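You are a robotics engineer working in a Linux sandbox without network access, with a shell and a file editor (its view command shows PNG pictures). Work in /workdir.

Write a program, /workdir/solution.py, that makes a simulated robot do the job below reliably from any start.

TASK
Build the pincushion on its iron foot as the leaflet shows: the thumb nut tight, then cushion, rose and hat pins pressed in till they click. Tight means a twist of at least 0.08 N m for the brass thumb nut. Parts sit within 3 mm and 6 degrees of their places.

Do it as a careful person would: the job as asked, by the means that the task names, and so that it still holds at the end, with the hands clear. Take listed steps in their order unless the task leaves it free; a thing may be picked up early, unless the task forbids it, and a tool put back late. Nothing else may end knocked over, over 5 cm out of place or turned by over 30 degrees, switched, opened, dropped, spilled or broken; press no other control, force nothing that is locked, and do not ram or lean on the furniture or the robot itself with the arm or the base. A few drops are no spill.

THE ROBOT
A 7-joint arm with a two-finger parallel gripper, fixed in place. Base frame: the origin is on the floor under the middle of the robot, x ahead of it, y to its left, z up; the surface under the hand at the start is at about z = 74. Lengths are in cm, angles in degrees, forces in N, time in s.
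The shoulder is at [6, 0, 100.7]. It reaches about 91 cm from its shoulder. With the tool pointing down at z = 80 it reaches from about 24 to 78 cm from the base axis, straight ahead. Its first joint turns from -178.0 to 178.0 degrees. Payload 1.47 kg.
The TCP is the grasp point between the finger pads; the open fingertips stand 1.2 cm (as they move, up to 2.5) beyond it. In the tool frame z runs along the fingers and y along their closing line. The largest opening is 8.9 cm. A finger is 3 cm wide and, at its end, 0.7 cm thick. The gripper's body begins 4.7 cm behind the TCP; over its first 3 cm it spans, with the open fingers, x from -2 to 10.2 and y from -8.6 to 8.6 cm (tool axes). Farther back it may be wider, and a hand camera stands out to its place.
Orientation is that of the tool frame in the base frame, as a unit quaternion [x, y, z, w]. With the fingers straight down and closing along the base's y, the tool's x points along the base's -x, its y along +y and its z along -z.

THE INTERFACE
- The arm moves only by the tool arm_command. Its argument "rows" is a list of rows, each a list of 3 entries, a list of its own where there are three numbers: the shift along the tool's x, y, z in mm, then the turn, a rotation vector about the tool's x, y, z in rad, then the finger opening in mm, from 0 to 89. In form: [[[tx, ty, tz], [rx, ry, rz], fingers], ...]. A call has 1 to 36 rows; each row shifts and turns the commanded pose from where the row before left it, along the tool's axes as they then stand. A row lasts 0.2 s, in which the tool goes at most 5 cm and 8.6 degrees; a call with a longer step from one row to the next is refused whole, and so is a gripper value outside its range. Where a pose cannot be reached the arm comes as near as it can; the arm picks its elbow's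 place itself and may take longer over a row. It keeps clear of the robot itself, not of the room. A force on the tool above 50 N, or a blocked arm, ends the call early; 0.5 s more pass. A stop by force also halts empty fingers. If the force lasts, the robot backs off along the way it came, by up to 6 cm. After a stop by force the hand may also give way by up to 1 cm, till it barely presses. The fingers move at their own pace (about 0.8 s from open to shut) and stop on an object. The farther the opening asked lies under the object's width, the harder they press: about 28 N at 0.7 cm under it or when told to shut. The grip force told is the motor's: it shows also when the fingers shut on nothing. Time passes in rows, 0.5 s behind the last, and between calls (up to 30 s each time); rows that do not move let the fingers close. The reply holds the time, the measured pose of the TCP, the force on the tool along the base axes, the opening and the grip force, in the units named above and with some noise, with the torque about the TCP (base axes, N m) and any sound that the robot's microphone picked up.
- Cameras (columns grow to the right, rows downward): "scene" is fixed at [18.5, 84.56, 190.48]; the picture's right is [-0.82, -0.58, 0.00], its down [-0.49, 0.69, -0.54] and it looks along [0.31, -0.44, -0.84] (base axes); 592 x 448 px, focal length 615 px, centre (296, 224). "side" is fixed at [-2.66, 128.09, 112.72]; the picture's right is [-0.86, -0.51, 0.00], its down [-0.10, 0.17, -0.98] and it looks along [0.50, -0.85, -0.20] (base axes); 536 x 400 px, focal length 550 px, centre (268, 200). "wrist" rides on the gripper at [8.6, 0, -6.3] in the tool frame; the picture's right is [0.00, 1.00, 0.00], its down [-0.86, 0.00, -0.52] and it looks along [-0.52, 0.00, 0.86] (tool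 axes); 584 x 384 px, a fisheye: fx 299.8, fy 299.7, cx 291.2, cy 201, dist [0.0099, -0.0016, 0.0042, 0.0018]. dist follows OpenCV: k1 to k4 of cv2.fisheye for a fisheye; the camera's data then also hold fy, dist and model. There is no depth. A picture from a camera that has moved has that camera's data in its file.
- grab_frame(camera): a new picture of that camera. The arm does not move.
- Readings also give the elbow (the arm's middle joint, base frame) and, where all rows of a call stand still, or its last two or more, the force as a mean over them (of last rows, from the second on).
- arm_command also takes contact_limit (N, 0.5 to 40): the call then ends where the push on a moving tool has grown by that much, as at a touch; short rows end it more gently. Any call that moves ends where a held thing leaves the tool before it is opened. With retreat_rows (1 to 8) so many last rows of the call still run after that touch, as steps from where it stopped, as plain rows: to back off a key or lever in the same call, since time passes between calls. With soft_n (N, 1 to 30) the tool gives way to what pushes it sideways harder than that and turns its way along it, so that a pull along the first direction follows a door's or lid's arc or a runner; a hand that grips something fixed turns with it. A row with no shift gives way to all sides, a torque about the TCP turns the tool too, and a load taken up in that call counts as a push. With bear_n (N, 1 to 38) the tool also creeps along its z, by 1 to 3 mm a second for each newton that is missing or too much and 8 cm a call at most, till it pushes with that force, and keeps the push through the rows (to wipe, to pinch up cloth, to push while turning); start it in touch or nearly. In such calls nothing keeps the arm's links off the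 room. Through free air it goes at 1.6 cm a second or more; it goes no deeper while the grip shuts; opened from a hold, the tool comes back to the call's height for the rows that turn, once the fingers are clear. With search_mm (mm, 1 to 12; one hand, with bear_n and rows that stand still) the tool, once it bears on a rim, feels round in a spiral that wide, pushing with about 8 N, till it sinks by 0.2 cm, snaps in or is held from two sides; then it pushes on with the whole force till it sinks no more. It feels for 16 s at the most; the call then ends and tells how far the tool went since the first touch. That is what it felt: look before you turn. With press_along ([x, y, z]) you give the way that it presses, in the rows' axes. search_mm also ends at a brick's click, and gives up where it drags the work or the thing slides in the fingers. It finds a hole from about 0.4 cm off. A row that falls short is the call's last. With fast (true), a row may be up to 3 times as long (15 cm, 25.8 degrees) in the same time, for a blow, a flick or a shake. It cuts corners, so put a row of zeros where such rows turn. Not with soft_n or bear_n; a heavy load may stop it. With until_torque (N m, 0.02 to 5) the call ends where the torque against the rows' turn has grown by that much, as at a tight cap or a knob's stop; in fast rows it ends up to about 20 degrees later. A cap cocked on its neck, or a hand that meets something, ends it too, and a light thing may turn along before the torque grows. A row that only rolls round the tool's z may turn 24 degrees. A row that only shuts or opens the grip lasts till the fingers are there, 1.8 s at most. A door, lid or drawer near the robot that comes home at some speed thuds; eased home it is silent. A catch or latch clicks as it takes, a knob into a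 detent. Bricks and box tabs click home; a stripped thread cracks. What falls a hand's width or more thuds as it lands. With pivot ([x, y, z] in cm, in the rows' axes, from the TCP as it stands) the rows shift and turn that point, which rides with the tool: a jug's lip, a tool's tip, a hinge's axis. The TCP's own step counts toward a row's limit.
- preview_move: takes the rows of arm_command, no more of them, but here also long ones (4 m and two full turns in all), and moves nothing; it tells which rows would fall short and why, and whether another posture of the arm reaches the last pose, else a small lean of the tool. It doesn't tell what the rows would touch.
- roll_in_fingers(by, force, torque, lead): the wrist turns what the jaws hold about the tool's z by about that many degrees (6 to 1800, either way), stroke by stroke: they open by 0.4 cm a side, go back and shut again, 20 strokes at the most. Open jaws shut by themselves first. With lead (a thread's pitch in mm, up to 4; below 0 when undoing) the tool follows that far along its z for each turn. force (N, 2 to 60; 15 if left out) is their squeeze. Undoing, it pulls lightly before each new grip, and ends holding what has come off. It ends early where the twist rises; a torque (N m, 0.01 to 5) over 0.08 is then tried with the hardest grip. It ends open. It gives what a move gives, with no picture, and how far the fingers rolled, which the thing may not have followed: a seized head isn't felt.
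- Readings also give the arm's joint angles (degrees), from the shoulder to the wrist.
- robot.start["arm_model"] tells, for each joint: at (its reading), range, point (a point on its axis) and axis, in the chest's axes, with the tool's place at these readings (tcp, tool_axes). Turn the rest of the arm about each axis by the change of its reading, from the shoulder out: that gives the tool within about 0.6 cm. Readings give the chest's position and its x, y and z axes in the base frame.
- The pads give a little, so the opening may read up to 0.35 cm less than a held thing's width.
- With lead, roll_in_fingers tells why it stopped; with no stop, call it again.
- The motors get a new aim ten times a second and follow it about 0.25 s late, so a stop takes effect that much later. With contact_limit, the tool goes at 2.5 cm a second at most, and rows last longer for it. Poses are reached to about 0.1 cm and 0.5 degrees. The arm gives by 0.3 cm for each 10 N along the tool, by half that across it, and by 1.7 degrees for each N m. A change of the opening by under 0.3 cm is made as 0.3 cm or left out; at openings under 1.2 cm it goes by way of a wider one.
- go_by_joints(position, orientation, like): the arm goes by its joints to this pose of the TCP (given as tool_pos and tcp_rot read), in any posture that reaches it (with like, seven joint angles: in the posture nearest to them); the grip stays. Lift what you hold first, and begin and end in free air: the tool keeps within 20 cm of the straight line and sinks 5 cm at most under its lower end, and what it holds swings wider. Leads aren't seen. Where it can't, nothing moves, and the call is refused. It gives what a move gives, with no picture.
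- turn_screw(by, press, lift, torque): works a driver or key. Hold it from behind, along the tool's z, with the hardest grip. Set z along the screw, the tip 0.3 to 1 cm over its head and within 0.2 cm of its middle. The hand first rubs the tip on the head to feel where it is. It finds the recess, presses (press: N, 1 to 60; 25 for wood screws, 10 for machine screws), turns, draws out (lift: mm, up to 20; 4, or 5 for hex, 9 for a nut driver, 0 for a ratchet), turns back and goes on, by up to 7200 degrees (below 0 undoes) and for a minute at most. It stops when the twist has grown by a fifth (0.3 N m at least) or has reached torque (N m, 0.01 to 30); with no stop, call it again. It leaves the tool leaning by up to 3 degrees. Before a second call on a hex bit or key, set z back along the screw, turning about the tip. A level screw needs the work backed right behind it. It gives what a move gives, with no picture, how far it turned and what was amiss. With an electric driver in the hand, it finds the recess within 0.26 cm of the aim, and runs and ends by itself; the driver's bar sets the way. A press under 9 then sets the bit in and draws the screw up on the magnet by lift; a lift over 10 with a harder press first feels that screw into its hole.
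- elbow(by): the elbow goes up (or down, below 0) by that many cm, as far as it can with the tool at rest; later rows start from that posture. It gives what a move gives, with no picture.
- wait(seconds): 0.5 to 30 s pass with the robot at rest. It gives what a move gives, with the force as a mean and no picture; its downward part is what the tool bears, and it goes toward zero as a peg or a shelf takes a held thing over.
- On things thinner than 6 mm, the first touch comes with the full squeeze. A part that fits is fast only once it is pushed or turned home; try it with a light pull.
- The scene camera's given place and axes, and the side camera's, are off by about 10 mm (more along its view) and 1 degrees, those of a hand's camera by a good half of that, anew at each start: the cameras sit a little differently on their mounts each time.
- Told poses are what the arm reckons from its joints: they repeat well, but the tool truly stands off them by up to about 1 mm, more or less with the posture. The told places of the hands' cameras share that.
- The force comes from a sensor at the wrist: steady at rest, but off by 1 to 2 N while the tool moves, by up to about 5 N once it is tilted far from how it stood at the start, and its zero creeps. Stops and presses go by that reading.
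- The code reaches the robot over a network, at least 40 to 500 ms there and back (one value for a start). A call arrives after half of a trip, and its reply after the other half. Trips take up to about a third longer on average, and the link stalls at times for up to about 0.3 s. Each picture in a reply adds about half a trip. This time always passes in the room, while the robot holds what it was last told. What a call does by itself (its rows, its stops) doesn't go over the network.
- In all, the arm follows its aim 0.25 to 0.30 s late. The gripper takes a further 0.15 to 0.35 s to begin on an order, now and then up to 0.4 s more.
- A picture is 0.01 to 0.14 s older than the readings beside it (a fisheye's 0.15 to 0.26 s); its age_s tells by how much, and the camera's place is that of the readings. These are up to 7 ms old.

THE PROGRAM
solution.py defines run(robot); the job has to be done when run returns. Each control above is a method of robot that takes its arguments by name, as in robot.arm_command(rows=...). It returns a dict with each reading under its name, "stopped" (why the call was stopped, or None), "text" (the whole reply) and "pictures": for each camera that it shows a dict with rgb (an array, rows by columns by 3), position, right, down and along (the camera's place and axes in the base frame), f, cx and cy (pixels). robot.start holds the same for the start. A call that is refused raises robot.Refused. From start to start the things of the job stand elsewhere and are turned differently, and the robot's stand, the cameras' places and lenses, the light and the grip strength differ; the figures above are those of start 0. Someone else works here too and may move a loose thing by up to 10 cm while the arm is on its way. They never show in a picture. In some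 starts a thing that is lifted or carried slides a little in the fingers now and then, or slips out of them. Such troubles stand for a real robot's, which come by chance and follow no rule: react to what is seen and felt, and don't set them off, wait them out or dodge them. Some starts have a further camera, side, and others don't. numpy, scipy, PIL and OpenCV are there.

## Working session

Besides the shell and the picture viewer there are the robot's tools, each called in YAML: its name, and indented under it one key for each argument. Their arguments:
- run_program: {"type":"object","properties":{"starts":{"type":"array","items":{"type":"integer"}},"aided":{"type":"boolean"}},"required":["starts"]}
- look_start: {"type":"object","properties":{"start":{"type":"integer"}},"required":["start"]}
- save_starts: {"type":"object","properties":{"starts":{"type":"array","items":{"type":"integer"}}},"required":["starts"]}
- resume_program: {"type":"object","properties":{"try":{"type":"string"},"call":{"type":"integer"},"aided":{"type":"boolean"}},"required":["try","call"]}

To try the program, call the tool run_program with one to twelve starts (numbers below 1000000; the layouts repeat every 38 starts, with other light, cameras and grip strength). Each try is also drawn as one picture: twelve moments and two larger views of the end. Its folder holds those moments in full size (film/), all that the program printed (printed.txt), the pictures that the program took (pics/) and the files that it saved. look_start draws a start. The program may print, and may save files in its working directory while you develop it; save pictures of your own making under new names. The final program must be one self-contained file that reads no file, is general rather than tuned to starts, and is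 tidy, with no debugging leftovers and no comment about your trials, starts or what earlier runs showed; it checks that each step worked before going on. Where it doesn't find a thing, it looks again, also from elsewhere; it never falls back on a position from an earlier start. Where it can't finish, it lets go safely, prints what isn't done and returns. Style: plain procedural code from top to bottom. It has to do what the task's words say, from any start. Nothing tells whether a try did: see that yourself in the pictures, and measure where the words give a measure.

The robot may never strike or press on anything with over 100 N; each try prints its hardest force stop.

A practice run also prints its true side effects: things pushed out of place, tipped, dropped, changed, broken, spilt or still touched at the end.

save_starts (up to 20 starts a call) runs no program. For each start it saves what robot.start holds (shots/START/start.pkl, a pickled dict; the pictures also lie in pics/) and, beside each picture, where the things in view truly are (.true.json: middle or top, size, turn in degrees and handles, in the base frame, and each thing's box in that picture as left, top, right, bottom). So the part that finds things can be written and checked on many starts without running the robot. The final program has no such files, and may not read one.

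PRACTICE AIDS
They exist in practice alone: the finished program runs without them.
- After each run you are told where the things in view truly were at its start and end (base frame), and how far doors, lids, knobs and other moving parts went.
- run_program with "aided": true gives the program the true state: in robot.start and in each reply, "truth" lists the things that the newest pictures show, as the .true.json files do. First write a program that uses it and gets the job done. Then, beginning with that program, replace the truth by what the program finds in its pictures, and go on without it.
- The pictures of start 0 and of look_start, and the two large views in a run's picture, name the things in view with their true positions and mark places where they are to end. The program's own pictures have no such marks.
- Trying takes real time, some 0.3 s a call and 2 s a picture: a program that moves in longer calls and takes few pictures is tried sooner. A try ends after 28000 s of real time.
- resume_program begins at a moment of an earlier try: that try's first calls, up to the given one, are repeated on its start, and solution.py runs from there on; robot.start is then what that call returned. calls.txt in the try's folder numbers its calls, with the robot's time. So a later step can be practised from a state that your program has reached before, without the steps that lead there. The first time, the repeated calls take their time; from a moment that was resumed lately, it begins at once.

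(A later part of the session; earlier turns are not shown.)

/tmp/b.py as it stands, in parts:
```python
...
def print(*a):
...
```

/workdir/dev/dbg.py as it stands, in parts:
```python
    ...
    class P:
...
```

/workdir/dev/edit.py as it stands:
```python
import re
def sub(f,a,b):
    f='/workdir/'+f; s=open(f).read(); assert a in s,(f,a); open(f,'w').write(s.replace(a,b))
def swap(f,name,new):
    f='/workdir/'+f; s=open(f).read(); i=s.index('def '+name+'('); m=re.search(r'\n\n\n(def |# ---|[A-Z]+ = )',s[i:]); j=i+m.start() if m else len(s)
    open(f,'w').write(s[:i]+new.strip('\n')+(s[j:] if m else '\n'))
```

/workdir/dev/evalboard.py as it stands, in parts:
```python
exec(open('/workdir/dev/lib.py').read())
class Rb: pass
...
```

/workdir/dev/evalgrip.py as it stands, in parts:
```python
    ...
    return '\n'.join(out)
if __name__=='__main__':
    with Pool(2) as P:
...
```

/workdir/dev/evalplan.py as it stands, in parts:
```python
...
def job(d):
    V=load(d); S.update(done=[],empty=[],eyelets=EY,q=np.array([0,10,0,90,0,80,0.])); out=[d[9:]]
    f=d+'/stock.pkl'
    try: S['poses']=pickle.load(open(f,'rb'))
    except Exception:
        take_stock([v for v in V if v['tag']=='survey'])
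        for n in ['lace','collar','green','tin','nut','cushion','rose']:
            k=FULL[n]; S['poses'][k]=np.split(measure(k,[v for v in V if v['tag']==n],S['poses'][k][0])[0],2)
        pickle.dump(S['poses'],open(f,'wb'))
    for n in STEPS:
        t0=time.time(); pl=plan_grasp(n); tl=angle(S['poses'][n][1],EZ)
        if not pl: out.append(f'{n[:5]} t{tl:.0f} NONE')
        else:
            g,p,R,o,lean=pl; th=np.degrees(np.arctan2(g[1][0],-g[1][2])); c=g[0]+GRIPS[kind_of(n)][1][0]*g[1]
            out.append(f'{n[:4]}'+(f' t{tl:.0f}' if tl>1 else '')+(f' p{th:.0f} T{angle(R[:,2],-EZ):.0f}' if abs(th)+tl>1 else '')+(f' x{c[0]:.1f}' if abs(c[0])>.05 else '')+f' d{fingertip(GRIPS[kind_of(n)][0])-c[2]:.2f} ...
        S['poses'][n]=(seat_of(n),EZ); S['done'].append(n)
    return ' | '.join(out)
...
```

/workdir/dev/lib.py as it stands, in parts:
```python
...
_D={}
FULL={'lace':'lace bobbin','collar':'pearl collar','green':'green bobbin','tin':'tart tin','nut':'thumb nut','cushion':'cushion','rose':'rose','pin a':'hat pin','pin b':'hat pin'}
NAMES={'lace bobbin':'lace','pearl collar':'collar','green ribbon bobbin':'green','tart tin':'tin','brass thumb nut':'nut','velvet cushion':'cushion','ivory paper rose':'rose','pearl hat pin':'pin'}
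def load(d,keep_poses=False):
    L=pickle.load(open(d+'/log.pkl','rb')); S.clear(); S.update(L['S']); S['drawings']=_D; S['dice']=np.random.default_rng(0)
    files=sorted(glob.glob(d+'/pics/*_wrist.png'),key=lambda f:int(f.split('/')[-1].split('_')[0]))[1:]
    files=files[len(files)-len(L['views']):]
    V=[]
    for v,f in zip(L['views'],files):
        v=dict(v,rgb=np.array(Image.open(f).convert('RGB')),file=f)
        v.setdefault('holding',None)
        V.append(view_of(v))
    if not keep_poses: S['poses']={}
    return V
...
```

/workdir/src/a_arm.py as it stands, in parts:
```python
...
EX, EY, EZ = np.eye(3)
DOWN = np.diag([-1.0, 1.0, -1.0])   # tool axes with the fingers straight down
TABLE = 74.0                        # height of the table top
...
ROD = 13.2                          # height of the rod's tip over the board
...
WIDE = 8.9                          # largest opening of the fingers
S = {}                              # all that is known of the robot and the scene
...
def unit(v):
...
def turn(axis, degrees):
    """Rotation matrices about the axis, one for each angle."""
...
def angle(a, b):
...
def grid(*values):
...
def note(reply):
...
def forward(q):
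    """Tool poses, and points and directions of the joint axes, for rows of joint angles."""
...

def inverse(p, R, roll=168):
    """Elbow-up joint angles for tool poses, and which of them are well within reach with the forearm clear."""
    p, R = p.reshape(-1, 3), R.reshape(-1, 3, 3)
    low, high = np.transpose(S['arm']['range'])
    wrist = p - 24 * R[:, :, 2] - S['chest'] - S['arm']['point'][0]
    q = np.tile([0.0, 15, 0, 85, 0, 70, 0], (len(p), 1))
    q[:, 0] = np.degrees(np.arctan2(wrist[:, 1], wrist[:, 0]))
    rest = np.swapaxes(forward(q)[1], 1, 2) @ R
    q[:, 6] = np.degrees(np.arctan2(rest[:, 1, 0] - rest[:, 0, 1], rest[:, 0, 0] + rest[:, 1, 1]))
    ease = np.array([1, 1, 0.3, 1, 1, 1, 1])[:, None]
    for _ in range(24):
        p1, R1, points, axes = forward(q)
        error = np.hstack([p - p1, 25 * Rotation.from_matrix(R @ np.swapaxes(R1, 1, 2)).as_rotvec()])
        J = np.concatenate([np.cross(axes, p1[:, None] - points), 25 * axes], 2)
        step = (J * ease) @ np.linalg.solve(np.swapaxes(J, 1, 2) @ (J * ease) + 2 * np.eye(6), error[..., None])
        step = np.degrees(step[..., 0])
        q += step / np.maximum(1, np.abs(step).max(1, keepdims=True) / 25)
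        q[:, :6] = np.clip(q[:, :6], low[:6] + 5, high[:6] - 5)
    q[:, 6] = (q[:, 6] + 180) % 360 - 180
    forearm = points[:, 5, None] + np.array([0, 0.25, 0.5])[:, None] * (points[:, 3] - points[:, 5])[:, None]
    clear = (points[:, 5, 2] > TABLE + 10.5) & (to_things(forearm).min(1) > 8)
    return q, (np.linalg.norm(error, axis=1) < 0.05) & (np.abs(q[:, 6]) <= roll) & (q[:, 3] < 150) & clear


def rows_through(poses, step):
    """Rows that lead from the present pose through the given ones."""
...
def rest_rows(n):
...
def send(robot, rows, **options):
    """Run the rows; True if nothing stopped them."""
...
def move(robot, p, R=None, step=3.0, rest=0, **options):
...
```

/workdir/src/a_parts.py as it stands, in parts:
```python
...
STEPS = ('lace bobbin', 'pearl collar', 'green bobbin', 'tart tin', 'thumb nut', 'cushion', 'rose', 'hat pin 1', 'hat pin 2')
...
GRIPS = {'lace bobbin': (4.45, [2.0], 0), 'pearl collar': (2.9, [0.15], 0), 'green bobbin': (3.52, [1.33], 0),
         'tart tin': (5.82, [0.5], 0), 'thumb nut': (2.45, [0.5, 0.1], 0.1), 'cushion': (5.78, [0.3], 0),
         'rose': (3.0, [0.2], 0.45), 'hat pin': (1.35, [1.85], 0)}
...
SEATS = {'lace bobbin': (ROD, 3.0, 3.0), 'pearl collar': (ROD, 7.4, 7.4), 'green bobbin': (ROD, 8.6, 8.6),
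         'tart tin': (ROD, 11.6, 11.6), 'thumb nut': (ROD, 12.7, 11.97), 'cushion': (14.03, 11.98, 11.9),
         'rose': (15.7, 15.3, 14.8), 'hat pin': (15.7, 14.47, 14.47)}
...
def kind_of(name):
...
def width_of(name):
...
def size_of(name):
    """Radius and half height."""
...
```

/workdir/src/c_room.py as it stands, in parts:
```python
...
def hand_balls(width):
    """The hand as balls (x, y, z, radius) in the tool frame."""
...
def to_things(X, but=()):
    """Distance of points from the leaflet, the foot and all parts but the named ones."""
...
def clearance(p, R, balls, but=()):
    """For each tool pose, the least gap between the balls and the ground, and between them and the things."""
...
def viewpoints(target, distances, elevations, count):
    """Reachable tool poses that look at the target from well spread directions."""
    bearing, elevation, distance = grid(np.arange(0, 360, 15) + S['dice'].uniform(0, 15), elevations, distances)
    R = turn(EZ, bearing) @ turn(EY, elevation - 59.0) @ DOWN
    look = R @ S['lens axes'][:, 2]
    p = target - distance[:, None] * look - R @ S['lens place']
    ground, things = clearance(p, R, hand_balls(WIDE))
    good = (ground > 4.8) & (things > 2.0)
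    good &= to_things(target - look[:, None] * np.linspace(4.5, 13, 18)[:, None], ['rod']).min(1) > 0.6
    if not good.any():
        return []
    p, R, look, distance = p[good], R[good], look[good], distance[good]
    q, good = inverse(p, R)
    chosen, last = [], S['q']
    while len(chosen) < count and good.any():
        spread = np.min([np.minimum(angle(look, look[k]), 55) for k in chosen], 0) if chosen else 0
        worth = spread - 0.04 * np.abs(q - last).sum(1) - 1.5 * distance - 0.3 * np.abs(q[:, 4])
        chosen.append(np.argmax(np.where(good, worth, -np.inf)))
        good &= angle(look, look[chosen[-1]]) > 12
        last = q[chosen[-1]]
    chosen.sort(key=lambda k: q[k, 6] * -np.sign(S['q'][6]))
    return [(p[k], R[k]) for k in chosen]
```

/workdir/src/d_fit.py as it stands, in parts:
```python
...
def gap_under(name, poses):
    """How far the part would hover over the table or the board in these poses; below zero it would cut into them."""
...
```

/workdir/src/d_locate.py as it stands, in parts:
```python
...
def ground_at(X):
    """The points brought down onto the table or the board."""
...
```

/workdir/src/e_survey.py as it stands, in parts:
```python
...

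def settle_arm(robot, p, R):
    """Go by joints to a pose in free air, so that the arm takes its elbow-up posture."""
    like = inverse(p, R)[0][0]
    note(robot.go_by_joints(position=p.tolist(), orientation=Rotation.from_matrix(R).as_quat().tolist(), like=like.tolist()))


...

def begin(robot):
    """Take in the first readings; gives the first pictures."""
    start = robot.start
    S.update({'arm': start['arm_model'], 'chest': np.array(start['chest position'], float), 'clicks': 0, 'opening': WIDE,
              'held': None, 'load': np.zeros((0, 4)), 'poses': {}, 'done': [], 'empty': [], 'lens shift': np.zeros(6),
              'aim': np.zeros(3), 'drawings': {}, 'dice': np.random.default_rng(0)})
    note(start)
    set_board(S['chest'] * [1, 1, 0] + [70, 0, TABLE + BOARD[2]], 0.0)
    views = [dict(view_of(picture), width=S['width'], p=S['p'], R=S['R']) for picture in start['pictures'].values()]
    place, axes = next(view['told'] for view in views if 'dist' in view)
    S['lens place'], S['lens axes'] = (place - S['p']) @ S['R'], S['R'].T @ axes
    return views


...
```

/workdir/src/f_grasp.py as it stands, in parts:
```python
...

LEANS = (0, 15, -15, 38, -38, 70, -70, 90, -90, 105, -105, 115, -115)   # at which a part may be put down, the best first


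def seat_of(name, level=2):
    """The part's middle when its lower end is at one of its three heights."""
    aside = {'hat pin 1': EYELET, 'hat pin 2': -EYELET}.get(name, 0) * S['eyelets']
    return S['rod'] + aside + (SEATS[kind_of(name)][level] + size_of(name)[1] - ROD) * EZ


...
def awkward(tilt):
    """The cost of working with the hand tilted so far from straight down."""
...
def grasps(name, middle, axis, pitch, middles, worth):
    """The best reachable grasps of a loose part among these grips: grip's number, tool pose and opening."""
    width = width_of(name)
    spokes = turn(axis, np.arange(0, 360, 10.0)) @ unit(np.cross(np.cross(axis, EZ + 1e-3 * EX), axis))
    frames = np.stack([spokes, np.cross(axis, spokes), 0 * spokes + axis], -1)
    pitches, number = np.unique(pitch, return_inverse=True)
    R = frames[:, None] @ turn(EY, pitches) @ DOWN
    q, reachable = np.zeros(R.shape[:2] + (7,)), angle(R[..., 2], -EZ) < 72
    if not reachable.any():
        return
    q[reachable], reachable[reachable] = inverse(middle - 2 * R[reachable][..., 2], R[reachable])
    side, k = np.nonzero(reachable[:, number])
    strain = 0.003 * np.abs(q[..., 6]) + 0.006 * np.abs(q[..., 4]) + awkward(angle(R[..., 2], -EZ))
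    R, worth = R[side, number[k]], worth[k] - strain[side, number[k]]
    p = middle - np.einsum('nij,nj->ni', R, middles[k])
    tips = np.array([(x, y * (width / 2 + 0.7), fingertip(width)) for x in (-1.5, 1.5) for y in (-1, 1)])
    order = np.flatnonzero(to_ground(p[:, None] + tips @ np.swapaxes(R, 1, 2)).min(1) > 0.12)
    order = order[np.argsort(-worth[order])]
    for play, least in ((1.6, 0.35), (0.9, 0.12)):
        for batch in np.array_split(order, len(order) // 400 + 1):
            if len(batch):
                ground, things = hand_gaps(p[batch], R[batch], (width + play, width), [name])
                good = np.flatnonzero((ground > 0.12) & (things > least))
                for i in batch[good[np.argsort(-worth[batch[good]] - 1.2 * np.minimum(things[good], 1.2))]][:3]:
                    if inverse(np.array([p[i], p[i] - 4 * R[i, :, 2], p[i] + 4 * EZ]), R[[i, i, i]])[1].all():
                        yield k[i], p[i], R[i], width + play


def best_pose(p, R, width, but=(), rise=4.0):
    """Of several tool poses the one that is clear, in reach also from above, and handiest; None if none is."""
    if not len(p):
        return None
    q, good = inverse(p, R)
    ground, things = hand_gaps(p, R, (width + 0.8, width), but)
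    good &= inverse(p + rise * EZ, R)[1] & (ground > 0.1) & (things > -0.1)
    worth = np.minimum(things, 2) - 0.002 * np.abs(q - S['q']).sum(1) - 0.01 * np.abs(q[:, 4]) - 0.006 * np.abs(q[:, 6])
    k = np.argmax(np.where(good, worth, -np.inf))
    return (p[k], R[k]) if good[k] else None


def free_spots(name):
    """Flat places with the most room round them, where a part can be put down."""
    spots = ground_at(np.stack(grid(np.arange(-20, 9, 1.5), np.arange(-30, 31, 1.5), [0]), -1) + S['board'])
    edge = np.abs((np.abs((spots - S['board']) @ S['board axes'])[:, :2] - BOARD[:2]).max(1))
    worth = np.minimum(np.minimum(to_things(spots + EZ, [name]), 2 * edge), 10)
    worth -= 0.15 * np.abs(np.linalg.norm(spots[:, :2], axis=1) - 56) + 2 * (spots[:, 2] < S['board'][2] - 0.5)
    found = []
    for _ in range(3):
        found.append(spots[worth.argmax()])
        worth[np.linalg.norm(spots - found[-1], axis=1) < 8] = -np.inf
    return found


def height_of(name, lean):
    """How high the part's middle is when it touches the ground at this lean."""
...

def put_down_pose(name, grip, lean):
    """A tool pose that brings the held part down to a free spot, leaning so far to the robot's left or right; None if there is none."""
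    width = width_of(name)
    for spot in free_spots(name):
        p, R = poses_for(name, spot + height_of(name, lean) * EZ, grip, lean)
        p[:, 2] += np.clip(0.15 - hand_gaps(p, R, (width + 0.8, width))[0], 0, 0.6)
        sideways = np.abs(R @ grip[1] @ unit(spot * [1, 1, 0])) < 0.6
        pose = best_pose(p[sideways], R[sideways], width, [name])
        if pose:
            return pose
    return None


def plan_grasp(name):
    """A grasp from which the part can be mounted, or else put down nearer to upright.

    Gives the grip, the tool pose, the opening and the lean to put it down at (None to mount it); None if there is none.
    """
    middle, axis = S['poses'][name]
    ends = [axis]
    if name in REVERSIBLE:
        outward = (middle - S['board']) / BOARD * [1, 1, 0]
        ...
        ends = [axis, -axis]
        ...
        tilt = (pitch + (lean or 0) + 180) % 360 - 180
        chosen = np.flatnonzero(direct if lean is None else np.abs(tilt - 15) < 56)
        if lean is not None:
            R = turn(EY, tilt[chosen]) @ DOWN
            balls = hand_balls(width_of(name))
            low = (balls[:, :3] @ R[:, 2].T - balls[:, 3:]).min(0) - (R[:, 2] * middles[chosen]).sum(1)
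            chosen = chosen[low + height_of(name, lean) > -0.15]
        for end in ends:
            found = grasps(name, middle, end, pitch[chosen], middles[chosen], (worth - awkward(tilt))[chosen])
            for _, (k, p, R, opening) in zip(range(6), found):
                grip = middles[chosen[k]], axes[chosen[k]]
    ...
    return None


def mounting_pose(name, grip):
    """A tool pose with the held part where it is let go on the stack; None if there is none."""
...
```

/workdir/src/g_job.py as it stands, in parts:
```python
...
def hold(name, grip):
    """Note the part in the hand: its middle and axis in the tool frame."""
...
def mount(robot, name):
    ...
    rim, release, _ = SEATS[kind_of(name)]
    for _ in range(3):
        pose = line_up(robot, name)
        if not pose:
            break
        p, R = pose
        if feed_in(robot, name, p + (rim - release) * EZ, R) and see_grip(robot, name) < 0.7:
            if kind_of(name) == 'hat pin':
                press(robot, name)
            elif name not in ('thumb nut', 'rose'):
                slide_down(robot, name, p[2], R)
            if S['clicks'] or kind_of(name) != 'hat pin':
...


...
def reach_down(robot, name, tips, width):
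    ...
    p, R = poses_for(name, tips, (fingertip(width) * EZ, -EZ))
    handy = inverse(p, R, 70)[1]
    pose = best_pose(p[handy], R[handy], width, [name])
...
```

```bash
cd /workdir && python3 - <<'E'
exec(open('dev/edit.py').read())
sub('src/a_arm.py',"""    return q, (np.linalg.norm(error, axis=1) < 0.05) & (np.abs(q[:, 6]) <= roll) & (q[:, 3] < 150) & clear
""","""    bent = (q[:, 3] > 20) & (q[:, 3] < 150) & (q[:, 5] > 14)
    return q, (np.linalg.norm(error, axis=1) < 0.05) & (np.abs(q[:, 6]) <= roll) & bent & clear


def strain(q):
    \"\"\"The cost of postures: of a wrist that is turned far, and of an elbow or a wrist that is nearly straight.\"\"\"
    straight = np.maximum([48, 36] - q[..., [3, 5]], 0)
    return 0.003 * np.abs(q[..., 6]) + 0.006 * np.abs(q[..., 4]) + (straight ** 2).sum(-1) / 500
""")
swap('src/c_room.py','travel','''
def route(p, R):
    """The lowest way of the hand to a pose that is well clear of everything, as poses; None if there is none."""
    goal = inverse(p, R)[0]
    balls = np.vstack([hand_balls(S['width']), hand_balls(S['opening']), S['load']])
    ends = np.array(clearance(np.array([S['p'], p]), np.array([S['R'], R]), balls))
    n = int(2 + max(np.abs(goal[0] - S['q']).max() / 6, np.linalg.norm(p - S['p']) / 3))
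    t = np.linspace(0, 1, n)[:, None]
    axes = forward(S['q'] + t * (goal - S['q']))[1]
    axes[0], axes[-1] = S['R'], R
    turns = np.concatenate([[S['R']] * 9, axes, [R] * 9])
    for back, height in zip(*grid([0, 3, 7, 14], [0, 10, 13, 16, 20, 25, 31])):
        a, b = [np.array([end[0] - back, end[1], max(end[2], TABLE + height)]) for end in (S['p'], p)]
        places = np.vstack([np.linspace(S['p'], a, 9), a + t * (b - a), np.linspace(b, p, 9)])
        away = np.linalg.norm(places[:, None] - [S['p'], p], axis=2)
        gaps = clearance(places, turns, balls)
        clear = (gaps[0] > np.minimum(4.8, (ends[0] - 0.3 + 0.5 * away).min(1))).all()
        clear &= (gaps[1] > np.minimum(1.6, (np.minimum(ends[1], 0.5) - 0.1 + 0.15 * away).min(1))).all()
        if clear and inverse(places, turns, 180)[1][np.r_[away[:9, 0] > 4, [True] * (n + 9)]].all():
            return [(a, S['R'])] + list(zip(a + t * (b - a), axes))[1:] + [(p, R)]
    return None


def waiting_pose():
    """A tool pose high over the table, between the robot and the board."""
    return S['board'] * [0.75, 0.75, 0] + (TABLE + 32) * EZ, turn(EZ, 90.0) @ DOWN


def settle_arm(robot, p, R):
    """Go by joints to a pose in free air, so that the arm takes its elbow-up posture."""
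    quaternion, like = Rotation.from_matrix(R).as_quat(), inverse(p, R)[0][0]
    note(robot.go_by_joints(position=p.tolist(), orientation=quaternion.tolist(), like=like.tolist()))


def regroup(robot):
    """Lift the hand gently over the work and take it to the waiting pose."""
    p, R = waiting_pose()
    move(robot, S['p'] + max(TABLE + 27 - S['p'][2], 0) * EZ, step=0.5, contact_limit=5)
    move(robot, p, step=0.5, contact_limit=5)
    if S['p'][2] > TABLE + 26:
        settle_arm(robot, p, R)


def travel(robot, p, R):
    """Take the hand to a pose, keeping the elbow up; True on arrival."""
    goal, reached = inverse(p, R)
    for attempt in range(3 * reached[0]):
        twisted = np.abs(inverse(S['p'], S['R'])[0][0] - S['q'])[[0, 2, 4]].max() > 85
        if twisted or attempt == 2:
            regroup(robot)
        poses = route(p, R)
        if poses and not send(robot, rows_through(poses, 3.2) + rest_rows(3)):
            return False
        if np.linalg.norm(S['p'] - p) < 0.6 and angle(S['R'].T, R.T).max() < 3:
            elbows = forward(np.vstack([goal, S['q']]))[2][:, 3, 2]
            if elbows[0] - elbows[1] > 1.2:
                note(robot.elbow(by=float(elbows[0] - elbows[1])))
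            return True
    return False
''')
s=open('/workdir/src/e_survey.py').read()
i=s.index('def settle_arm'); j=s.index('def begin')
open('/workdir/src/e_survey.py','w').write(s[:i]+s[j:])
sub('src/c_room.py',"worth = spread - 0.04 * np.abs(q - last).sum(1) - 1.5 * distance - 0.3 * np.abs(q[:, 4])","worth = spread - 0.04 * np.abs(q - last).sum(1) - 1.5 * distance - 35 * strain(q)")
sub('src/f_grasp.py',"""    strain = 0.003 * np.abs(q[..., 6]) + 0.006 * np.abs(q[..., 4]) + awkward(angle(R[..., 2], -EZ))
    R, worth = R[side, number[k]], worth[k] - strain[side, number[k]]""","""    cost = strain(q) + awkward(angle(R[..., 2], -EZ))
    R, worth = R[side, number[k]], worth[k] - cost[side, number[k]]""")
sub('src/f_grasp.py',"worth = np.minimum(things, 2) - 0.002 * np.abs(q - S['q']).sum(1) - 0.01 * np.abs(q[:, 4]) - 0.006 * np.abs(q[:, 6])","worth = np.minimum(things, 2) - 0.002 * np.abs(q - S['q']).sum(1) - 2 * strain(q)")
E
python3 dev/evalplan.py 'runs/01[23]_*'
```

```text
start43 | lace t90 p80 T14 d1.30 | pear x-0.8 d0.58 | gree d1.80 | tart d0.90 | thum x-0.8 d0.58 | cush d1.00 | rose t35 p-40 T13 x1.1 d0.35 | hat  d1.80 | hat  d1.80
start63 | lace p10 T10 d0.90 | pear p30 T30 x-1.1 d0.48 | gree d1.80 | tart d0.90 | thum d1.30 | cush d1.00 | rose d0.80 | hat  d1.00 | hat  d1.80
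start40 | lace d0.80 | pear d0.58 | gree d1.80 | tart d0.90 | thum t179 p-130 T51 x-1.2 d0.09 LEAN105 | cush d1.00 | rose d0.80 | hat  d1.30 | hat  d1.80
start41 | lace d0.80 | pear d0.58 | gree t21 p20 T4 d1.80 | tart d0.90 | thum d1.30 | cush t26 p20 T6 d1.00 | rose d0.80 | hat  d1.30 | hat  d1.80
start42 | lace t22 p20 T2 d1.00 | pear x0.7 d0.48 | gree d1.80 | tart d0.90 | thum d1.30 | cush t19 p10 T11 d1.30 | rose d0.80 | hat  d1.30 | hat  d1.80
start47 | lace t123 p-60 T3 x-0.4 d0.58 | pear d0.58 | gree d1.80 | tart d0.90 | thum d1.30 | cush d1.00 | rose t38 p-30 T8 x0.8 d0.48 | hat  d1.80 | hat  d1.80
start49 | lace d0.80 | pear d0.58 | gree t90 p80 T10 d1.30 | tart d0.90 | thum d1.30 | cush d1.00 | rose d0.80 | hat  d1.30 | hat  d1.80
start50 | lace p10 T10 d0.90 | pear d0.58 | gree t24 p-20 T4 x-0.4 d0.80 | tart d0.90 | thum d1.30 | cush t27 p-30 T3 x-0.4 d1.00 | rose d0.80 | hat  d1.80 | hat  d1.80
start53 | lace d0.80 | pear t42 p-40 T7 x1.1 d0.48 | gree d1.80 | tart d0.90 | thum d1.30 | cush d1.00 | rose d0.80 | hat  d1.80 | hat  d1.80
start54 | lace d0.80 | pear d0.58 | gree p10 T10 d1.80 | tart d0.90 | thum t68 p90 T22 x-0.4 d0.48 | cush d1.00 | rose t36 p0 T36 x0.4 d0.58 | hat  d1.30 | hat  d1.80
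start58 | lace d0.80 | pear d0.58 | gree d1.80 | tart d0.90 | thum t89 p-90 T10 x-0.4 d0.58 LEAN70 | cush d1.00 | rose d0.80 | hat  d1.00 | hat  d1.80
start60 | lace d0.80 | pear d0.58 | gree d1.80 | tart d0.90 | thum t178 p170 T11 x-0.6 d-0.04 LEAN-105 | cush d1.00 | rose d0.80 | hat  d1.80 | hat  d1.80
start72 | lace d0.80 | pear d0.58 | gree d1.80 | tart d0.90 | thum d1.30 | cush t23 p-20 T3 d1.00 | rose t160 p-110 T50 x-1.1 d0.48 LEAN90 | hat  d1.30 | hat  d1.80
start74 | lace d0.80 | pear p10 T10 x-0.7 d0.48 | gree t90 p80 T14 x0.4 d1.00 | tart d0.90 | thum t68 p90 T22 x-0.4 d0.80 | cush d1.00 | rose d0.80 | hat  d1.30 | hat  d1.80
```

```bash
cd /workdir && python3 - <<'E'
exec(open('dev/edit.py').read())
sub('src/f_grasp.py',"""def put_down_pose(name, grip, lean):
    \"\"\"A tool pose that brings the held part down to a free spot, leaning so far to the robot's left or right; None if there is none.\"\"\"""",
"""def hover_at(lean):
    \"\"\"How far over the ground a part may be let go: most at the steepest lean from which it tips upright.\"\"\"
    return 1.0 if abs(lean) == 70 else 0.3


def put_down_pose(name, grip, lean):
    \"\"\"A tool pose with the held part on a free spot, leaning to the robot's left or right; None if there is none.\"\"\"""")
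sub('src/f_grasp.py',"[0], 0, 0.6)","[0], 0, hover_at(lean) + 0.3)")
sub('src/f_grasp.py',"""        chosen = np.flatnonzero(direct if lean is None else np.abs(tilt - 15) < 56)
        if lean is not None:
            R = turn(EY, tilt[chosen]) @ DOWN
            balls = hand_balls(width_of(name))
            low = (balls[:, :3] @ R[:, 2].T - balls[:, 3:]).min(0) - (R[:, 2] * middles[chosen]).sum(1)
            chosen = chosen[low + height_of(name, lean) > -0.15]
        for end in ends:
            found = grasps(name, middle, end, pitch[chosen], middles[chosen], (worth - awkward(tilt))[chosen])
""","""        chosen, cost = np.flatnonzero(direct), awkward(tilt)
        if lean is not None:
            up, balls = (turn(EY, tilt) @ DOWN)[:, 2], hand_balls(width_of(name))
            lowest = (balls[:, :3] @ up.T - balls[:, 3:]).min(0) - (up * middles).sum(1)
            hover = np.maximum(0.15 - lowest - height_of(name, lean), 0)
            chosen, cost = np.flatnonzero((np.abs(tilt - 15) < 56) & (hover < hover_at(lean))), cost + hover
        for end in ends:
            found = grasps(name, middle, end, pitch[chosen], middles[chosen], (worth - cost)[chosen])
""")
E
cat > dev/dry.py <<'E'
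exec(open('/workdir/dev/lib.py').read())
import time
from multiprocessing import Pool
cv2.setNumThreads(1)
TILTS={'lace bobbin':[0,90],'pearl collar':[0,90],'green bobbin':[0,90],'tart tin':[0,180],'thumb nut':[0,68,180],'cushion':[0,95,180],'rose':[36,156],'hat pin 1':[84],'hat pin 2':[84]}
RUNS=sorted(glob.glob('/workdir/runs/01[23]_*'))
def put(p,R): S['p'],S['R'],S['q']=p,R,inverse(p,R)[0][0]
def go(p,R,out,tag):
    if not inverse(p,R)[1][0]: out.append('UNREACH-'+tag)
    elif route(p,R) is None:
        put(*waiting_pose()); out.append(('REGROUP-' if route(p,R) else 'NOWAY-')+tag)
    put(p,R)
def job(a):
    seed,name,tilt=a; rng=np.random.default_rng(seed); d=RUNS[seed%len(RUNS)]
    S.clear(); S.update(pickle.load(open(d+'/log.pkl','rb'))['S']); S.update(dice=rng,empty=[],eyelets=EY,held=None,load=np.zeros((0,4)),width=WIDE,opening=WIDE,rod=S['board']+ROD*EZ)
    S['poses']=pickle.load(open(d+'/stock.pkl','rb')); S['done']=list(STEPS[:STEPS.index(name)])
    for n in S['done']: S['poses'][n]=(seat_of(n),EZ)
    del S['poses'][name]
    while True:
        m=ground_at(S['board']+rng.uniform([-20,-32,0],[14,32,0]))+height_of(name,tilt)*EZ
        ax=turn(EZ,rng.uniform(0,360))@turn(EY,float(tilt))@EZ
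        if to_things(m[None])[0]>np.linalg.norm(size_of(name))+.3 and abs(gap_under(name,np.r_[m,ax][None])[0])<.05 and np.linalg.norm(m[:2])<81: break
    S['poses'][name]=(m,ax); put(*waiting_pose()); out=[]
    vp=viewpoints(m,[14,17,20,24,29],[35,50,65,80],4)
    if len(vp)<3: out.append(f'VIEWS{len(vp)}')
    for p,R in vp: go(p,R,out,'view')
    pl=plan_grasp(name)
    if not pl: out.append(f'NOPLAN{(m-S["board"])[:2].round()} r{np.linalg.norm(m[:2]):.0f} gap{to_things(m[None],[name])[0]:.1f}')
    else:
        g,p,R,o,lean=pl; S['width']=S['opening']=o; go(p-4*R[:,2],R,out,'pick'); put(p+4*EZ,R); hold(name,g); S['width']=width_of(name); S['opening']=S['width']-1.35
        rim,rel,_=SEATS[kind_of(name)]
        pose=mounting_pose(name,g) if lean is None else put_down_pose(name,g,lean)
        if not pose: out.append('NOPOSE')
        else: go(pose[0]+(rim-rel+1.8 if lean is None else 3)*EZ,pose[1],out,'carry')
        out.append('ok' if lean is None else f'L{abs(lean)}')
    return '+'.join(out)
if __name__=='__main__':
    N=int(sys.argv[1]); only=sys.argv[2:] 
    with Pool(2) as P:
        for name in TILTS:
            if only and name not in only: continue
            for tilt in TILTS[name]:
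                t0=time.time(); print(name,tilt,*P.map(job,[(1000*STEPS.index(name)+tilt*31+k,name,tilt) for k in range(N)]),f'({time.time()-t0:.0f}s)',flush=True)
E
python3 dev/dry.py 16
```

```text
lace bobbin 0 ok ok ok ok ok ok ok ok ok ok ok ok ok ok ok ok (6s)
lace bobbin 90 ok ok ok ok NOWAY-pick+ok ok ok ok ok ok ok ok ok ok ok ok (7s)
pearl collar 0 ok ok ok ok ok ok ok ok ok ok ok ok ok ok ok ok (9s)
pearl collar 90 ok ok ok ok ok ok ok ok ok ok ok ok ok ok ok ok (8s)
green bobbin 0 ok ok ok ok ok ok ok ok ok ok ok ok ok ok ok ok (6s)
green bobbin 90 ok ok ok ok ok ok ok ok ok ok ok ok ok REGROUP-pick+ok ok ok (7s)
tart tin 0 ok ok ok ok ok ok ok ok ok ok ok ok ok ok ok ok (6s)
tart tin 180 NOPLAN[-10.  16.] r60 gap5.0 NOPLAN[ 2. 22.] r73 gap7.9 NOPLAN[-0. 15.] r64 gap8.5 NOPLAN[-3. 26.] r79 gap6.0 NOPLAN[  0. -10.] r60 gap5.2 NOPLAN[-0. 27.] r74 gap8.3 NOPLAN[-20. -26.] r47 gap13.7 NOPLAN[ 7. 14.] r68 gap8.8 NOPLAN[-17.  22.] r56 gap9.6 NOPLAN[ 9. -5.] r69 gap3.7 NOPLAN[-17.  19.] r46 gap9.0 NOPLAN[ -3. -12.] r58 gap6.5 NOPLAN[-18. -27.] r42 gap12.4 NOPLAN[-19.  26.] r48 gap8.8 NOPLAN[-5. 31.] r73 gap9.6 NOPLAN[10.  5.] r76 gap5.1 (9s)
thumb nut 0 ok ok ok ok ok ok ok ok ok ok ok ok ok ok ok ok (13s)
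thumb nut 68 ok ok ok ok ok ok ok ok ok ok ok ok ok ok ok ok (13s)
thumb nut 180 L105 L90 L90 L105 L90 L105 L105 L105 L115 L105 L90 L105 L105 L105 L105 NOPLAN[14. 19.] r75 gap2.9 (17s)
cushion 0 ok ok ok ok ok ok ok ok ok ok ok ok ok ok ok ok (8s)
cushion 95 ok ok ok ok ok ok ok ok ok ok ok ok ok ok ok ok (8s)
cushion 180 L70 L70 L70 L70 L70 L70 L70 L70 REGROUP-carry+L70 L70 L70 L70 L70 L70 L70 L70 (11s)
rose 36 ok ok ok ok NOWAY-pick+REGROUP-carry+ok ok ok ok ok ok ok ok ok ok NOWAY-pick+ok ok (10s)
rose 156 L70 L70 NOPLAN[11. 30.] r80 gap10.5 L70 L90 NOWAY-pick+REGROUP-carry+L70 L70 L115 L90 L70 L70 L70 L90 L90 NOWAY-pick+REGROUP-carry+L70 L70 (11s)
hat pin 1 84 NOWAY-pick+ok ok NOPLAN[ -9. -30.] r55 gap6.0 ok ok L70 ok ok ok NOPLAN[-15. -14.] r46 gap9.9 ok ok ok ok ok ok (7s)
hat pin 2 84 ok ok ok ok ok ok ok ok ok ok ok ok ok NOPLAN[-15.  15.] r47 gap8.7 ok ok (7s)
```

```bash
cd /workdir && sed -i "s/'tart tin': (5.82, \[0.5\], 0)/'tart tin': (5.82, [0.5, 0.0], 0)/" src/a_parts.py && cat > /tmp/t3.py <<'E'
__name__='x'
exec(open('/workdir/dev/dry.py').read())
def why(p,R):
    goal = inverse(p, R)[0]
    balls = np.vstack([hand_balls(S['width']), hand_balls(S['opening']), S['load']])
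    ends = np.array(clearance(np.array([S['p'], p]), np.array([S['R'], R]), balls))
    print('  from',S['p'],S['q'].round(),'to',p,R[:,2],goal[0].round(),'ends',ends.ravel())
    n = int(2 + max(np.abs(goal[0] - S['q']).max() / 6, np.linalg.norm(p - S['p']) / 3))
    t = np.linspace(0, 1, n)[:, None]
    axes = forward(S['q'] + t * (goal - S['q']))[1]
    axes[0], axes[-1] = S['R'], R
    turns = np.concatenate([[S['R']] * 9, axes, [R] * 9])
    for back, height in zip(*grid([0, 7], [0, 13, 20, 31])):
        a, b = [np.array([end[0] - back, end[1], max(end[2], TABLE + height)]) for end in (S['p'], p)]
        places = np.vstack([np.linspace(S['p'], a, 9), a + t * (b - a), np.linspace(b, p, 9)])
        away = np.linalg.norm(places[:, None] - [S['p'], p], axis=2)
        gaps = clearance(places, turns, balls)
        c0 = (gaps[0] > np.minimum(4.8, (ends[0] - 0.3 + 0.5 * away).min(1)))
        c1 = (gaps[1] > np.minimum(1.6, (np.minimum(ends[1], 0.5) - 0.1 + 0.15 * away).min(1)))
        q,ok=inverse(places, turns, 180)
        f=lambda c:''.join('.x'[int(not x)] for x in c)
        print('   ',back,height,f(c0),f(c1),f(ok),q[~ok][:1].round())
_go=go
def go(p,R,out,tag):
    if inverse(p,R)[1][0] and route(p,R) is None: print(tag); why(p,R)
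    _go(p,R,out,tag)
for name,tilt,k in [('lace bobbin',90,4),('green bobbin',90,13),('rose',36,4),('rose',36,13),('hat pin 1',84,0)]:
    print(name,job((1000*STEPS.index(name)+tilt*31+k,name,tilt)))
E
python3 /tmp/t3.py; python3 dev/dry.py 16 'tart tin'
```

```text
pick
  from [ 47.89 -26.96  83.13] [-22.  23.  -2. 110. -24.  60. -49.] to [ 43.46 -23.01  80.64] [ 0.46 -0.61 -0.64] [ -34.    5.    7.  150. -136.   29.  156.] ends [5.52 3.06 1.56 2.29]
    0 0 ............xxxxxxxxxxxxxxxxxxxxxxxxxxxxxxx........... ................xxxxxxxxxxxxxxxxxx.................... ...................................................... []
    0 13 ...................................................... ...................................................... .......................................xxxxxxxxxxxx... [[ -27.   -5.    3.  150. -108.   32.  116.]]
    0 20 ...................................................... ...................................................... ......................................xxxxxxxxxxxxxx.. [[-27. -16.   3. 150. -88.  31.  92.]]
    0 31 ...................................................... ...................................................... ..........................................xxxxxxxxxxx. [[-30. -32.   3. 150. -57.  26.  67.]]
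    7 0 ................xxxxxxxxxxxxxxxxxxxxxxxxxxxxxxxxxx.x.. ...................................................... .............................xxxxxxxxxxxxxxxxxxxxxxxx. [[-20.   3.   0. 151. -92.  45.  81.]]
    7 13 ...................................................... ...................................................... ...........................xxxxxxxxxxxxxxxxxxxxxxxxxx. [[-20.  -5.   0. 150. -77.  47.  58.]]
    7 20 ...................................................... ...................................................... ............................xxxxxxxxxxxxxxxxxxxxxxxxx. [[-19. -18.   0. 151. -69.  50.  48.]]
    7 31 ...................................................... ...................................................... .................................xxxxxxxxxxxxxxxxxxxx. [[-21. -37.   1. 151. -60.  49.  45.]]
lace bobbin NOWAY-pick+ok
pick
  from [48.16 18.76 82.66] [ 35.  17.  -2. 121. -27.  55. -50.] to [46.21 13.71 80.76] [ 0.35  0.56 -0.75] [ 13.   4.  -0. 149.  96.  28.  30.] ends [4.92 3.47 1.89 2.32]
    0 0 ...........xxxxxxxxxxxxxxxxxx........... .......................xxx.............. ........................................ []
    0 13 ........................................ ........................................ ..............................xxxxxx.... [[ 14.  -8.  -2. 151.  79.  29.  49.]]
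    0 20 ........................................ ........................................ ..............................xxxxxxxx.. [[ 11. -20.  -1. 151.  60.  34.  69.]]
    0 31 ........................................ ........................................ ..................................xxxxx. [[ 10. -22.  -1. 150.  56.  36.  73.]]
    7 0 ..................xxxxxxxxxxxxxxxxxxxxx. ........................................ .......................xxxxxxxxxxxxxxxx. [[ 12.  -2.   1. 150.  54.  39.  -2.]]
    7 13 ........................................ ........................................ ........................xxxxxxxxxxxxxxx. [[ 10. -13.   0. 152.  49.  45.  14.]]
    7 20 ........................................ ........................................ .........................xxxxxxxxxxxxxx. [[  7. -24.   0. 151.  44.  52.  31.]]
    7 31 ........................................ ........................................ .............................xxxxxxxxxx. [[  6. -43.   0. 151.  41.  55.  82.]]
green bobbin REGROUP-pick+ok
pick
  from [67.53  4.29 81.82] [ 13.  48.  -2.  72. -20.  74. -52.] to [68.14  1.58 82.08] [-0.01  0.14 -0.99] [-2. 39.  1. 87.  9. 55. 34.] ends [3.99 4.23 2.34 0.49]
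    0 0 ............xxxxxxx............... ....................xxxx.......... .................................. []
    0 13 .................................. ........................xxxxxxxx.. .................................. []
    0 20 .................................. ............................xxxxx. .................................. []
    0 31 .................................. ...............................xx. ........xxxxxxx................... [[ 14.  54.  -5.  23. -18. 114. -66.]]
    7 0 .xxxxxxxxxxxxxxxxxxxxxxxxxxxxxxxx. .......xxxxxxxxxxxxxxxxxxxxxxxxxx. .................................. []
    7 13 .................................. ..........xxxxxxxxxxxxxxxxxxxxxxx. .................................. []
    7 20 .................................. ............xxxxxxxxxxxxxxxxxxxxx. .................................. []
    7 31 .................................. .............................xxxx. .................................. []
carry
  from [68.1   2.14 82.12] [-2. 39.  1. 87.  9. 55. 35.] to [59.38 -1.82 96.17] [ 0.35 -0.35 -0.87] [  7.   1.  -2. 124. -36.  40.  74.] ends [ 3.27 17.5   0.82  1.8 ]
    0 0 ........................... ..........xxxxxxx.......... ........................... []
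    0 13 ........................... .......xxxxxxxxxx.......... ........................... []
    0 20 ........................... ...xx........xx............ ........................... []
    0 31 ........................... ..x........................ ........................... []
    7 0 .xxxxxxxxx................. .xxxxxxxxxxxxxxx........... ........................... []
    7 13 ........................... .xxxxxxxxxxxxxxx........... ........................... []
    7 20 ........................... .xxxxxxxxxxxxxx............ ........................... []
    7 31 ........................... .xxx....................... ........................... []
rose NOWAY-pick+REGROUP-carry+ok
rose ok
pick
  from [60.48  1.25 90.13] [ -1.  17.   1. 107.   7.  55. -81.] to [62.09 -0.92 81.79] [-0.07 -0.   -1.  ] [ -1.  30.  -0. 101.  -0.  53.  -1.] ends [12.43  4.14  1.51  0.55]
    0 0 ................................. .............xxxxxxxxxx.......... ................................. []
    0 13 ................................. ...............xxxxxxxxxxxxxxxx.. ................................. []
    0 20 ................................. ............................xxxx. ................................. []
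    0 31 ................................. ..............................xx. ................................. []
    7 0 ......................xxxxxxxxxx. ............xxxxxxxx..xxxxxxxxxx. ................................. []
    7 13 ................................. ...............xx........xxxxxxx. ................................. []
    7 20 ................................. ............................xxxx. ................................. []
    7 31 ................................. ..............................xx. ................................. []
hat pin 1 NOWAY-pick+ok
tart tin 0 ok ok ok ok ok ok ok ok ok ok ok ok ok ok ok ok (7s)
tart tin 180 L105 L105 L105 L105 L105 L105 L105 L105 L105 L105 L105 L105 L105 L105 L105 L105 (11s)
```

```bash
cd /workdir && python3 - <<'E'
exec(open('dev/edit.py').read())
sub('src/a_arm.py','''def inverse(p, R, roll=168):
    """Elbow-up joint angles for tool poses, and which of them are well within reach with the forearm clear."""''','''def inverse(p, R, margin=8):
    """Elbow-up joint angles for tool poses, and which of them are in reach by this margin with the forearm clear."""''')
sub('src/a_arm.py',"""    bent = (q[:, 3] > 20) & (q[:, 3] < 150) & (q[:, 5] > 14)
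    return q, (np.linalg.norm(error, axis=1) < 0.05) & (np.abs(q[:, 6]) <= roll) & bent & clear
""","""    room = np.min([2 * (q[:, 3] - 18), 155 - q[:, 3], q[:, 5] - 8, 176 - np.abs(q[:, 6])], 0)
    return q, (np.linalg.norm(error, axis=1) < 0.05) & (room > margin) & clear
""")
sub('src/g_job.py',"handy = inverse(p, R, 70)[1]","handy = np.abs(inverse(p, R)[0][:, 6]) < 70")
sub('src/c_room.py',"""    for back, height in zip(*grid([0, 3, 7, 14], [0, 10, 13, 16, 20, 25, 31])):
        a, b = [np.array([end[0] - back, end[1], max(end[2], TABLE + height)]) for end in (S['p'], p)]
""","""    outward = unit((np.array([S['p'], p]) + np.array([S['R'], R]) @ [3, 0, -8] - S['rod']) * [1, 1, 0])
    for back, aside, height in zip(*grid([0, 5, 13], [0, 5], [0, 10, 13, 16, 20, 25, 31])):
        a, b = np.maximum([S['p'], p] + aside * outward - back * EX, [-np.inf, -np.inf, TABLE + height])
""")
sub('src/c_room.py',"inverse(places, turns, 180)[1]","inverse(places, turns, 0)[1]")
sub('src/f_grasp.py','''    """How far over the ground a part may be let go: most at the steepest lean from which it tips upright."""
    return 1.0 if abs(lean) == 70 else 0.3''','''    """How far over the ground a part may be let go: most at the steepest leans from which it still tips upright."""
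    return 1.0 if 70 <= abs(lean) <= 90 else 0.3''')
sub('dev/dry.py',"""    S['poses'][name]=(m,ax); put(*waiting_pose()); out=[]
""","""    out=[]
    for _ in range(3):
        pose=once(name,m,ax,out)
        if name!='rose' or out[-1] not in('L90','L105','L115'): break
        ax=pose[1]@S['grip'][1]; side=unit(ax*[1,1,0]); m=ground_at(pose[0]+pose[1]@S['grip'][0]+2*side)+height_of(name,156)*EZ
        ax=turn(EZ,rng.normal(0,15))@(side*np.sin(np.radians(156))+EZ*np.cos(np.radians(156))); S.update(held=None,load=np.zeros((0,4)),width=WIDE,opening=WIDE)
    return '+'.join(out)
def once(name,m,ax,out):
    S['poses'][name]=(m,ax); put(*waiting_pose()); pose=None
""")
sub('dev/dry.py',"""f'L{abs(lean)}')
    return '+'.join(out)""","""f'L{abs(lean)}')
    return pose""")
E
python3 dev/dry.py 30 | sed 's/ ok / . /g; s/ ok / . /g'
```

```text
lace bobbin 0 . . . . . . . . . . . . . . . . . . . . . . . . . . . . . . (12s)
lace bobbin 90 . . . . . . . . . . . . . . . . . . . . . . . . . . . . . . (12s)
pearl collar 0 . . . . . . . . . . . . . . . . . . . . . . . . . . . . . . (16s)
pearl collar 90 . . . . . . . . . . . . . . . . . . . NOWAY-pick+L38 . . . . . . . . . . (16s)
green bobbin 0 . . . . . . . . . . . . . . . . . . . . . . . . . . . . . . (11s)
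green bobbin 90 . . . . . . . . . . . . . . . . . . . . . . . . . . . . . . (11s)
tart tin 0 . . . . . . . . . . . . . . . . . . . . . . . . . . . . . . (14s)
tart tin 180 L90 L90 L90 L90 L90 L90 L90 L90 L90 L90 L90 L90 L90 L90 L90 L90 L90 L90 L90 L90 L90 L90 L90 L90 L90 L90 L90 L90 L90 L90 (18s)
thumb nut 0 . . . . . . . . . . . . . . . . . . . . . . . . . . . . . . (24s)
thumb nut 68 . . . . . . . . . . . . . . . . . . . . . . . . . . . . L15 . (21s)
thumb nut 180 L90 L90 L90 L90 L90 L90 L90 L90 L115 L90 L90 L90 L90 L90 L90 NOPLAN[14. 19.] r75 gap2.9 L90 L90 L90 L90 L90 L90 L90 L90 L90 L90 L90 L90 L90 L90 (26s)
cushion 0 . . . . . . . . . . . . . . . . . . . . . . . . . . . . . . (13s)
cushion 95 . . . . . . . . . . . . . . . . . . . . . . . . . . . . . . (13s)
cushion 180 L70 L70 L70 L70 L70 L70 L70 L70 L70 L70 L70 L70 L70 L70 L70 L70 L70 L70 L70 L70 L70 L70 L70 L70 L70 L70 L70 L70 L70 L70 (19s)
rose 36 . . . . . . . . . . . . . . . . . . . . . . . . . . . . . . (16s)
rose 156 L70 L70 NOPLAN[11. 30.] r80 gap10.5 L70 L90+L70 L90+L90+L70 L70 L115+L90+L70 L90+L90+L90 L70 L90+L70 L70 L90+L90+L90 L90+L70 L70 L70 L70 L90+L70 L70 L70 NOPLAN[ -2. -30.] r67 gap6.0 NOPLAN[-4. 30.] r70 gap8.2 L70 L70 L90+L70 L70 L70 L90+L70 L70 L90+L70 (28s)
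hat pin 1 84 . . NOPLAN[ -9. -30.] r55 gap6.0 . . . . . . NOPLAN[-15. -14.] r46 gap9.9 . L0 . . . . L15 . . . . . L115 L70 . . . . . L38 (12s)
hat pin 2 84 . . . . . . . . . . . . . NOPLAN[-15.  15.] r47 gap8.7 . . . . . . . . . . . . . . . . (12s)
```

```bash
cd /workdir && python3 - <<'E'
exec(open('dev/edit.py').read())
s=open('/workdir/src/f_grasp.py').read()
i=s.index('def hover_at'); j=s.index('def put_down_pose')
s=s[:i]+s[j:]
s=s.replace("hover_at(lean)","HOVER.get(name, 0.3)")
s=s.replace("""LEANS = (0, 15, -15, 38, -38, 70, -70, 90, -90, 105, -105, 115, -115)   # at which a part may be put down, the best first
""","""# The leans at which a part may be put down, the best first, and how far the flat parts may hover then.
LEANS = (0, 15, -15, 38, -38, 70, -70, 90, -90, 105, -105, 115, -115)
HOVER = {'tart tin': 1.0, 'rose': 1.5}
""")
open('/workdir/src/f_grasp.py','w').write(s)
E
python3 dev/dry.py 30 rose 'thumb nut'| sed 's/ ok / . /g; s/ ok / . /g'; cat > /tmp/t4.py <<'E'
__name__='x'
exec(open('/workdir/dev/dry.py').read())
_pd=put_down_pose; _g=grasps
def put_down_pose(name,grip,lean):
    r=_pd(name,grip,lean)
    if not r and abs(lean)==70: print('   no put',lean,np.degrees(np.arctan2(grip[1][0],-grip[1][2])).round(),grip[0])
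    return r
_o=once
def once(name,m,ax,out):
    print('  at',m-S['board'],S['board'],'axis',ax); return _o(name,m,ax,out)
for name,tilt,k in [('rose',156,8),('rose',156,12),('rose',156,5)]:
    print(name,job((1000*STEPS.index(name)+tilt*31+k,name,tilt)))
E
python3 /tmp/t4.py
```

```text
thumb nut 0 . . . . . . . . . . . . . . . . . . . . . . . . . . . . . . (24s)
thumb nut 68 . . . . . . . . . . . . . . . . . . . . . . . . . . . . L15 . (23s)
thumb nut 180 L105 L90 L90 L105 L90 L105 L105 L105 L115 L105 L90 L105 L105 L105 L105 NOPLAN[14. 19.] r75 gap2.9 L105 L105 L105 L105 L105 L105 L105 L105 L105 L90 L105 L105 L90 L105 (28s)
rose 36 . . . . . . . . . . . . . . . . . . . . . . . . . . . . . . (20s)
rose 156 L70 L70 NOPLAN[11. 30.] r80 gap10.5 L70 L90+L70 L90+L70 L70 L90+L70 L90+L90+REGROUP-carry+L70 L70 L90+L70 L70 L90+L90+L90 L70 L70 L70 L70 L90+L70 L70 L70 NOPLAN[ -2. -30.] r67 gap6.0 NOPLAN[-4. 30.] r70 gap8.2 L70 L70 L90+L70 L70 L70 L70 L70 L90+L70 (26s)
  at [-10.25  30.15  -0.08] [59.41 -1.85 75.1 ] axis [-0.35  0.2  -0.91]
  at [ 2.5  13.    1.02] [59.41 -1.85 75.1 ] axis [-0.01 -0.41 -0.91]
  at [ 2.5  13.    1.02] [59.41 -1.85 75.1 ] axis [ 0.02 -0.41 -0.91]
rose L90+L90+REGROUP-carry+L70
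  at [ 4.66 20.5   1.02] [59.5  17.94 75.09] axis [-0.05  0.4  -0.91]
  at [  3.48 -13.07   1.02] [59.5  17.94 75.09] axis [-0.03  0.41 -0.91]
  at [  3.48 -13.07   1.02] [59.5  17.94 75.09] axis [-0.08  0.4  -0.91]
rose L90+L90+L90
  at [-19.42  29.96  -0.08] [59.66 -1.99 75.1 ] axis [-0.4  -0.09 -0.91]
  at [ 2.5  13.    1.02] [59.66 -1.99 75.1 ] axis [ 0.05 -0.4  -0.91]
rose L90+L70
```

```bash
cd /workdir && python3 - <<'E'
exec(open('dev/edit.py').read())
sub('src/f_grasp.py',"""    worth -= 0.15 * np.abs(np.linalg.norm(spots[:, :2], axis=1) - 56) + 2 * (spots[:, 2] < S['board'][2] - 0.5)
""","""    worth += 0.4 * np.minimum(np.linalg.norm(spots - S['board'], axis=1), 23)
    worth -= 0.2 * np.abs(np.linalg.norm(spots[:, :2], axis=1) - 58) + 2 * (spots[:, 2] < S['board'][2] - 0.5)
""")
sub('src/f_grasp.py',"np.abs(tilt - 15) < 56","np.abs(tilt - 10) < 61")
E
python3 dev/dry.py 40 rose 'thumb nut' 'tart tin'| sed 's/ ok / . /g; s/ ok / . /g'; python3 /tmp/t4.py;python3 dev/evalplan.py 'runs/013_start[4567][02]' 
```

```text
tart tin 0 . . . . . . . . . . . . . . . . . . . . . . . . . . . . . . . . . . . . . . . . (19s)
tart tin 180 L90 L90 L90 L90 L90 L90 L90 L90 L90 L90 L90 L90 L90 L90 L90 L90 L90 L90 L90 L90 L90 L90 L90 L90 L90 L90 L90 L90 L90 L90 L90 L90 L90 L90 L90 L90 L90 L90 L90 L90 (24s)
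thumb nut 0 . . . . . . . . . . . . . . . . . . . . . . . . . . . . . . . . . . . . . . . . (30s)
thumb nut 68 . . . . . . . . . . . . . . . . . . . . . . . . . . . . L15 . . . . . . . . . . L0 (29s)
thumb nut 180 L105 L90 L90 L105 L90 L105 L105 L105 L115 L105 L90 L105 L105 L105 L105 NOPLAN[14. 19.] r75 gap2.9 L105 L105 L105 L105 L105 L105 L105 L105 L105 L90 L105 L105 L90 L105 L105 L105 L105 L115 L90 L105 L105 L105 L90 L105 (37s)
rose 36 . . . . . . . . . . . . . . . . . . . . . . . . . . . . . . . . . . . . . . . . (25s)
rose 156 L70 L70 NOPLAN[11. 30.] r80 gap10.5 L70 L90+L70 L90+L70 L70 REGROUP-carry+L90+L70 L90+L70 L70 L90+L70 L70 L90+L70 L70 L70 L70 L70 L90+L70 L70 L70 NOPLAN[ -2. -30.] r67 gap6.0 NOPLAN[-4. 30.] r70 gap8.2 L70 L70 L90+L70 L70 L70 L70 L70 L90+L70 L70 L90+L70 L90+L70 L70 L90+L70 L90+L70 L70 L70 L90+L70 L90+L70 (40s)
  at [-10.25  30.15  -0.08] [59.41 -1.85 75.1 ] axis [-0.35  0.2  -0.91]
  at [ 4.52 20.57  1.02] [59.41 -1.85 75.1 ] axis [ 0.1  -0.39 -0.91]
rose L90+L70
  at [ 4.66 20.5   1.02] [59.5  17.94 75.09] axis [-0.05  0.4  -0.91]
  at [  5.5  -20.5    1.02] [59.5  17.94 75.09] axis [ 0.07  0.4  -0.91]
rose L90+L70
  at [-19.42  29.96  -0.08] [59.66 -1.99 75.1 ] axis [-0.4  -0.09 -0.91]
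  at [ 4.52 20.57  1.02] [59.66 -1.99 75.1 ] axis [ 0.15 -0.38 -0.91]
rose L90+L70
start40 | lace d0.80 | pear d0.58 | gree d1.80 | tart d0.90 | thum t179 p-130 T51 x-1.2 d0.09 LEAN105 | cush d1.00 | rose d0.80 | hat  d1.30 | hat  d1.80
start42 | lace t22 p20 T2 d1.00 | pear p-10 T10 x0.7 d0.48 | gree d1.80 | tart d0.90 | thum d1.30 | cush t19 p10 T11 d1.30 | rose d0.80 | hat  d1.30 | hat  d1.80
start50 | lace p10 T10 d0.90 | pear d0.58 | gree t24 p-20 T4 x-0.4 d0.80 | tart d0.90 | thum d1.30 | cush t27 p-30 T3 x-0.4 d1.00 | rose d0.80 | hat  d1.80 | hat  d1.80
start60 | lace d0.80 | pear d0.58 | gree d1.80 | tart d0.90 | thum t178 p170 T11 x-0.6 d-0.04 LEAN-105 | cush d1.00 | rose d0.80 | hat  d1.80 | hat  d1.80
start72 | lace d0.80 | pear d0.58 | gree d1.80 | tart d0.90 | thum d1.30 | cush t23 p-20 T3 d1.00 | rose t160 p-110 T50 x-1.1 d0.48 LEAN70 | hat  d1.30 | hat  d1.80
```

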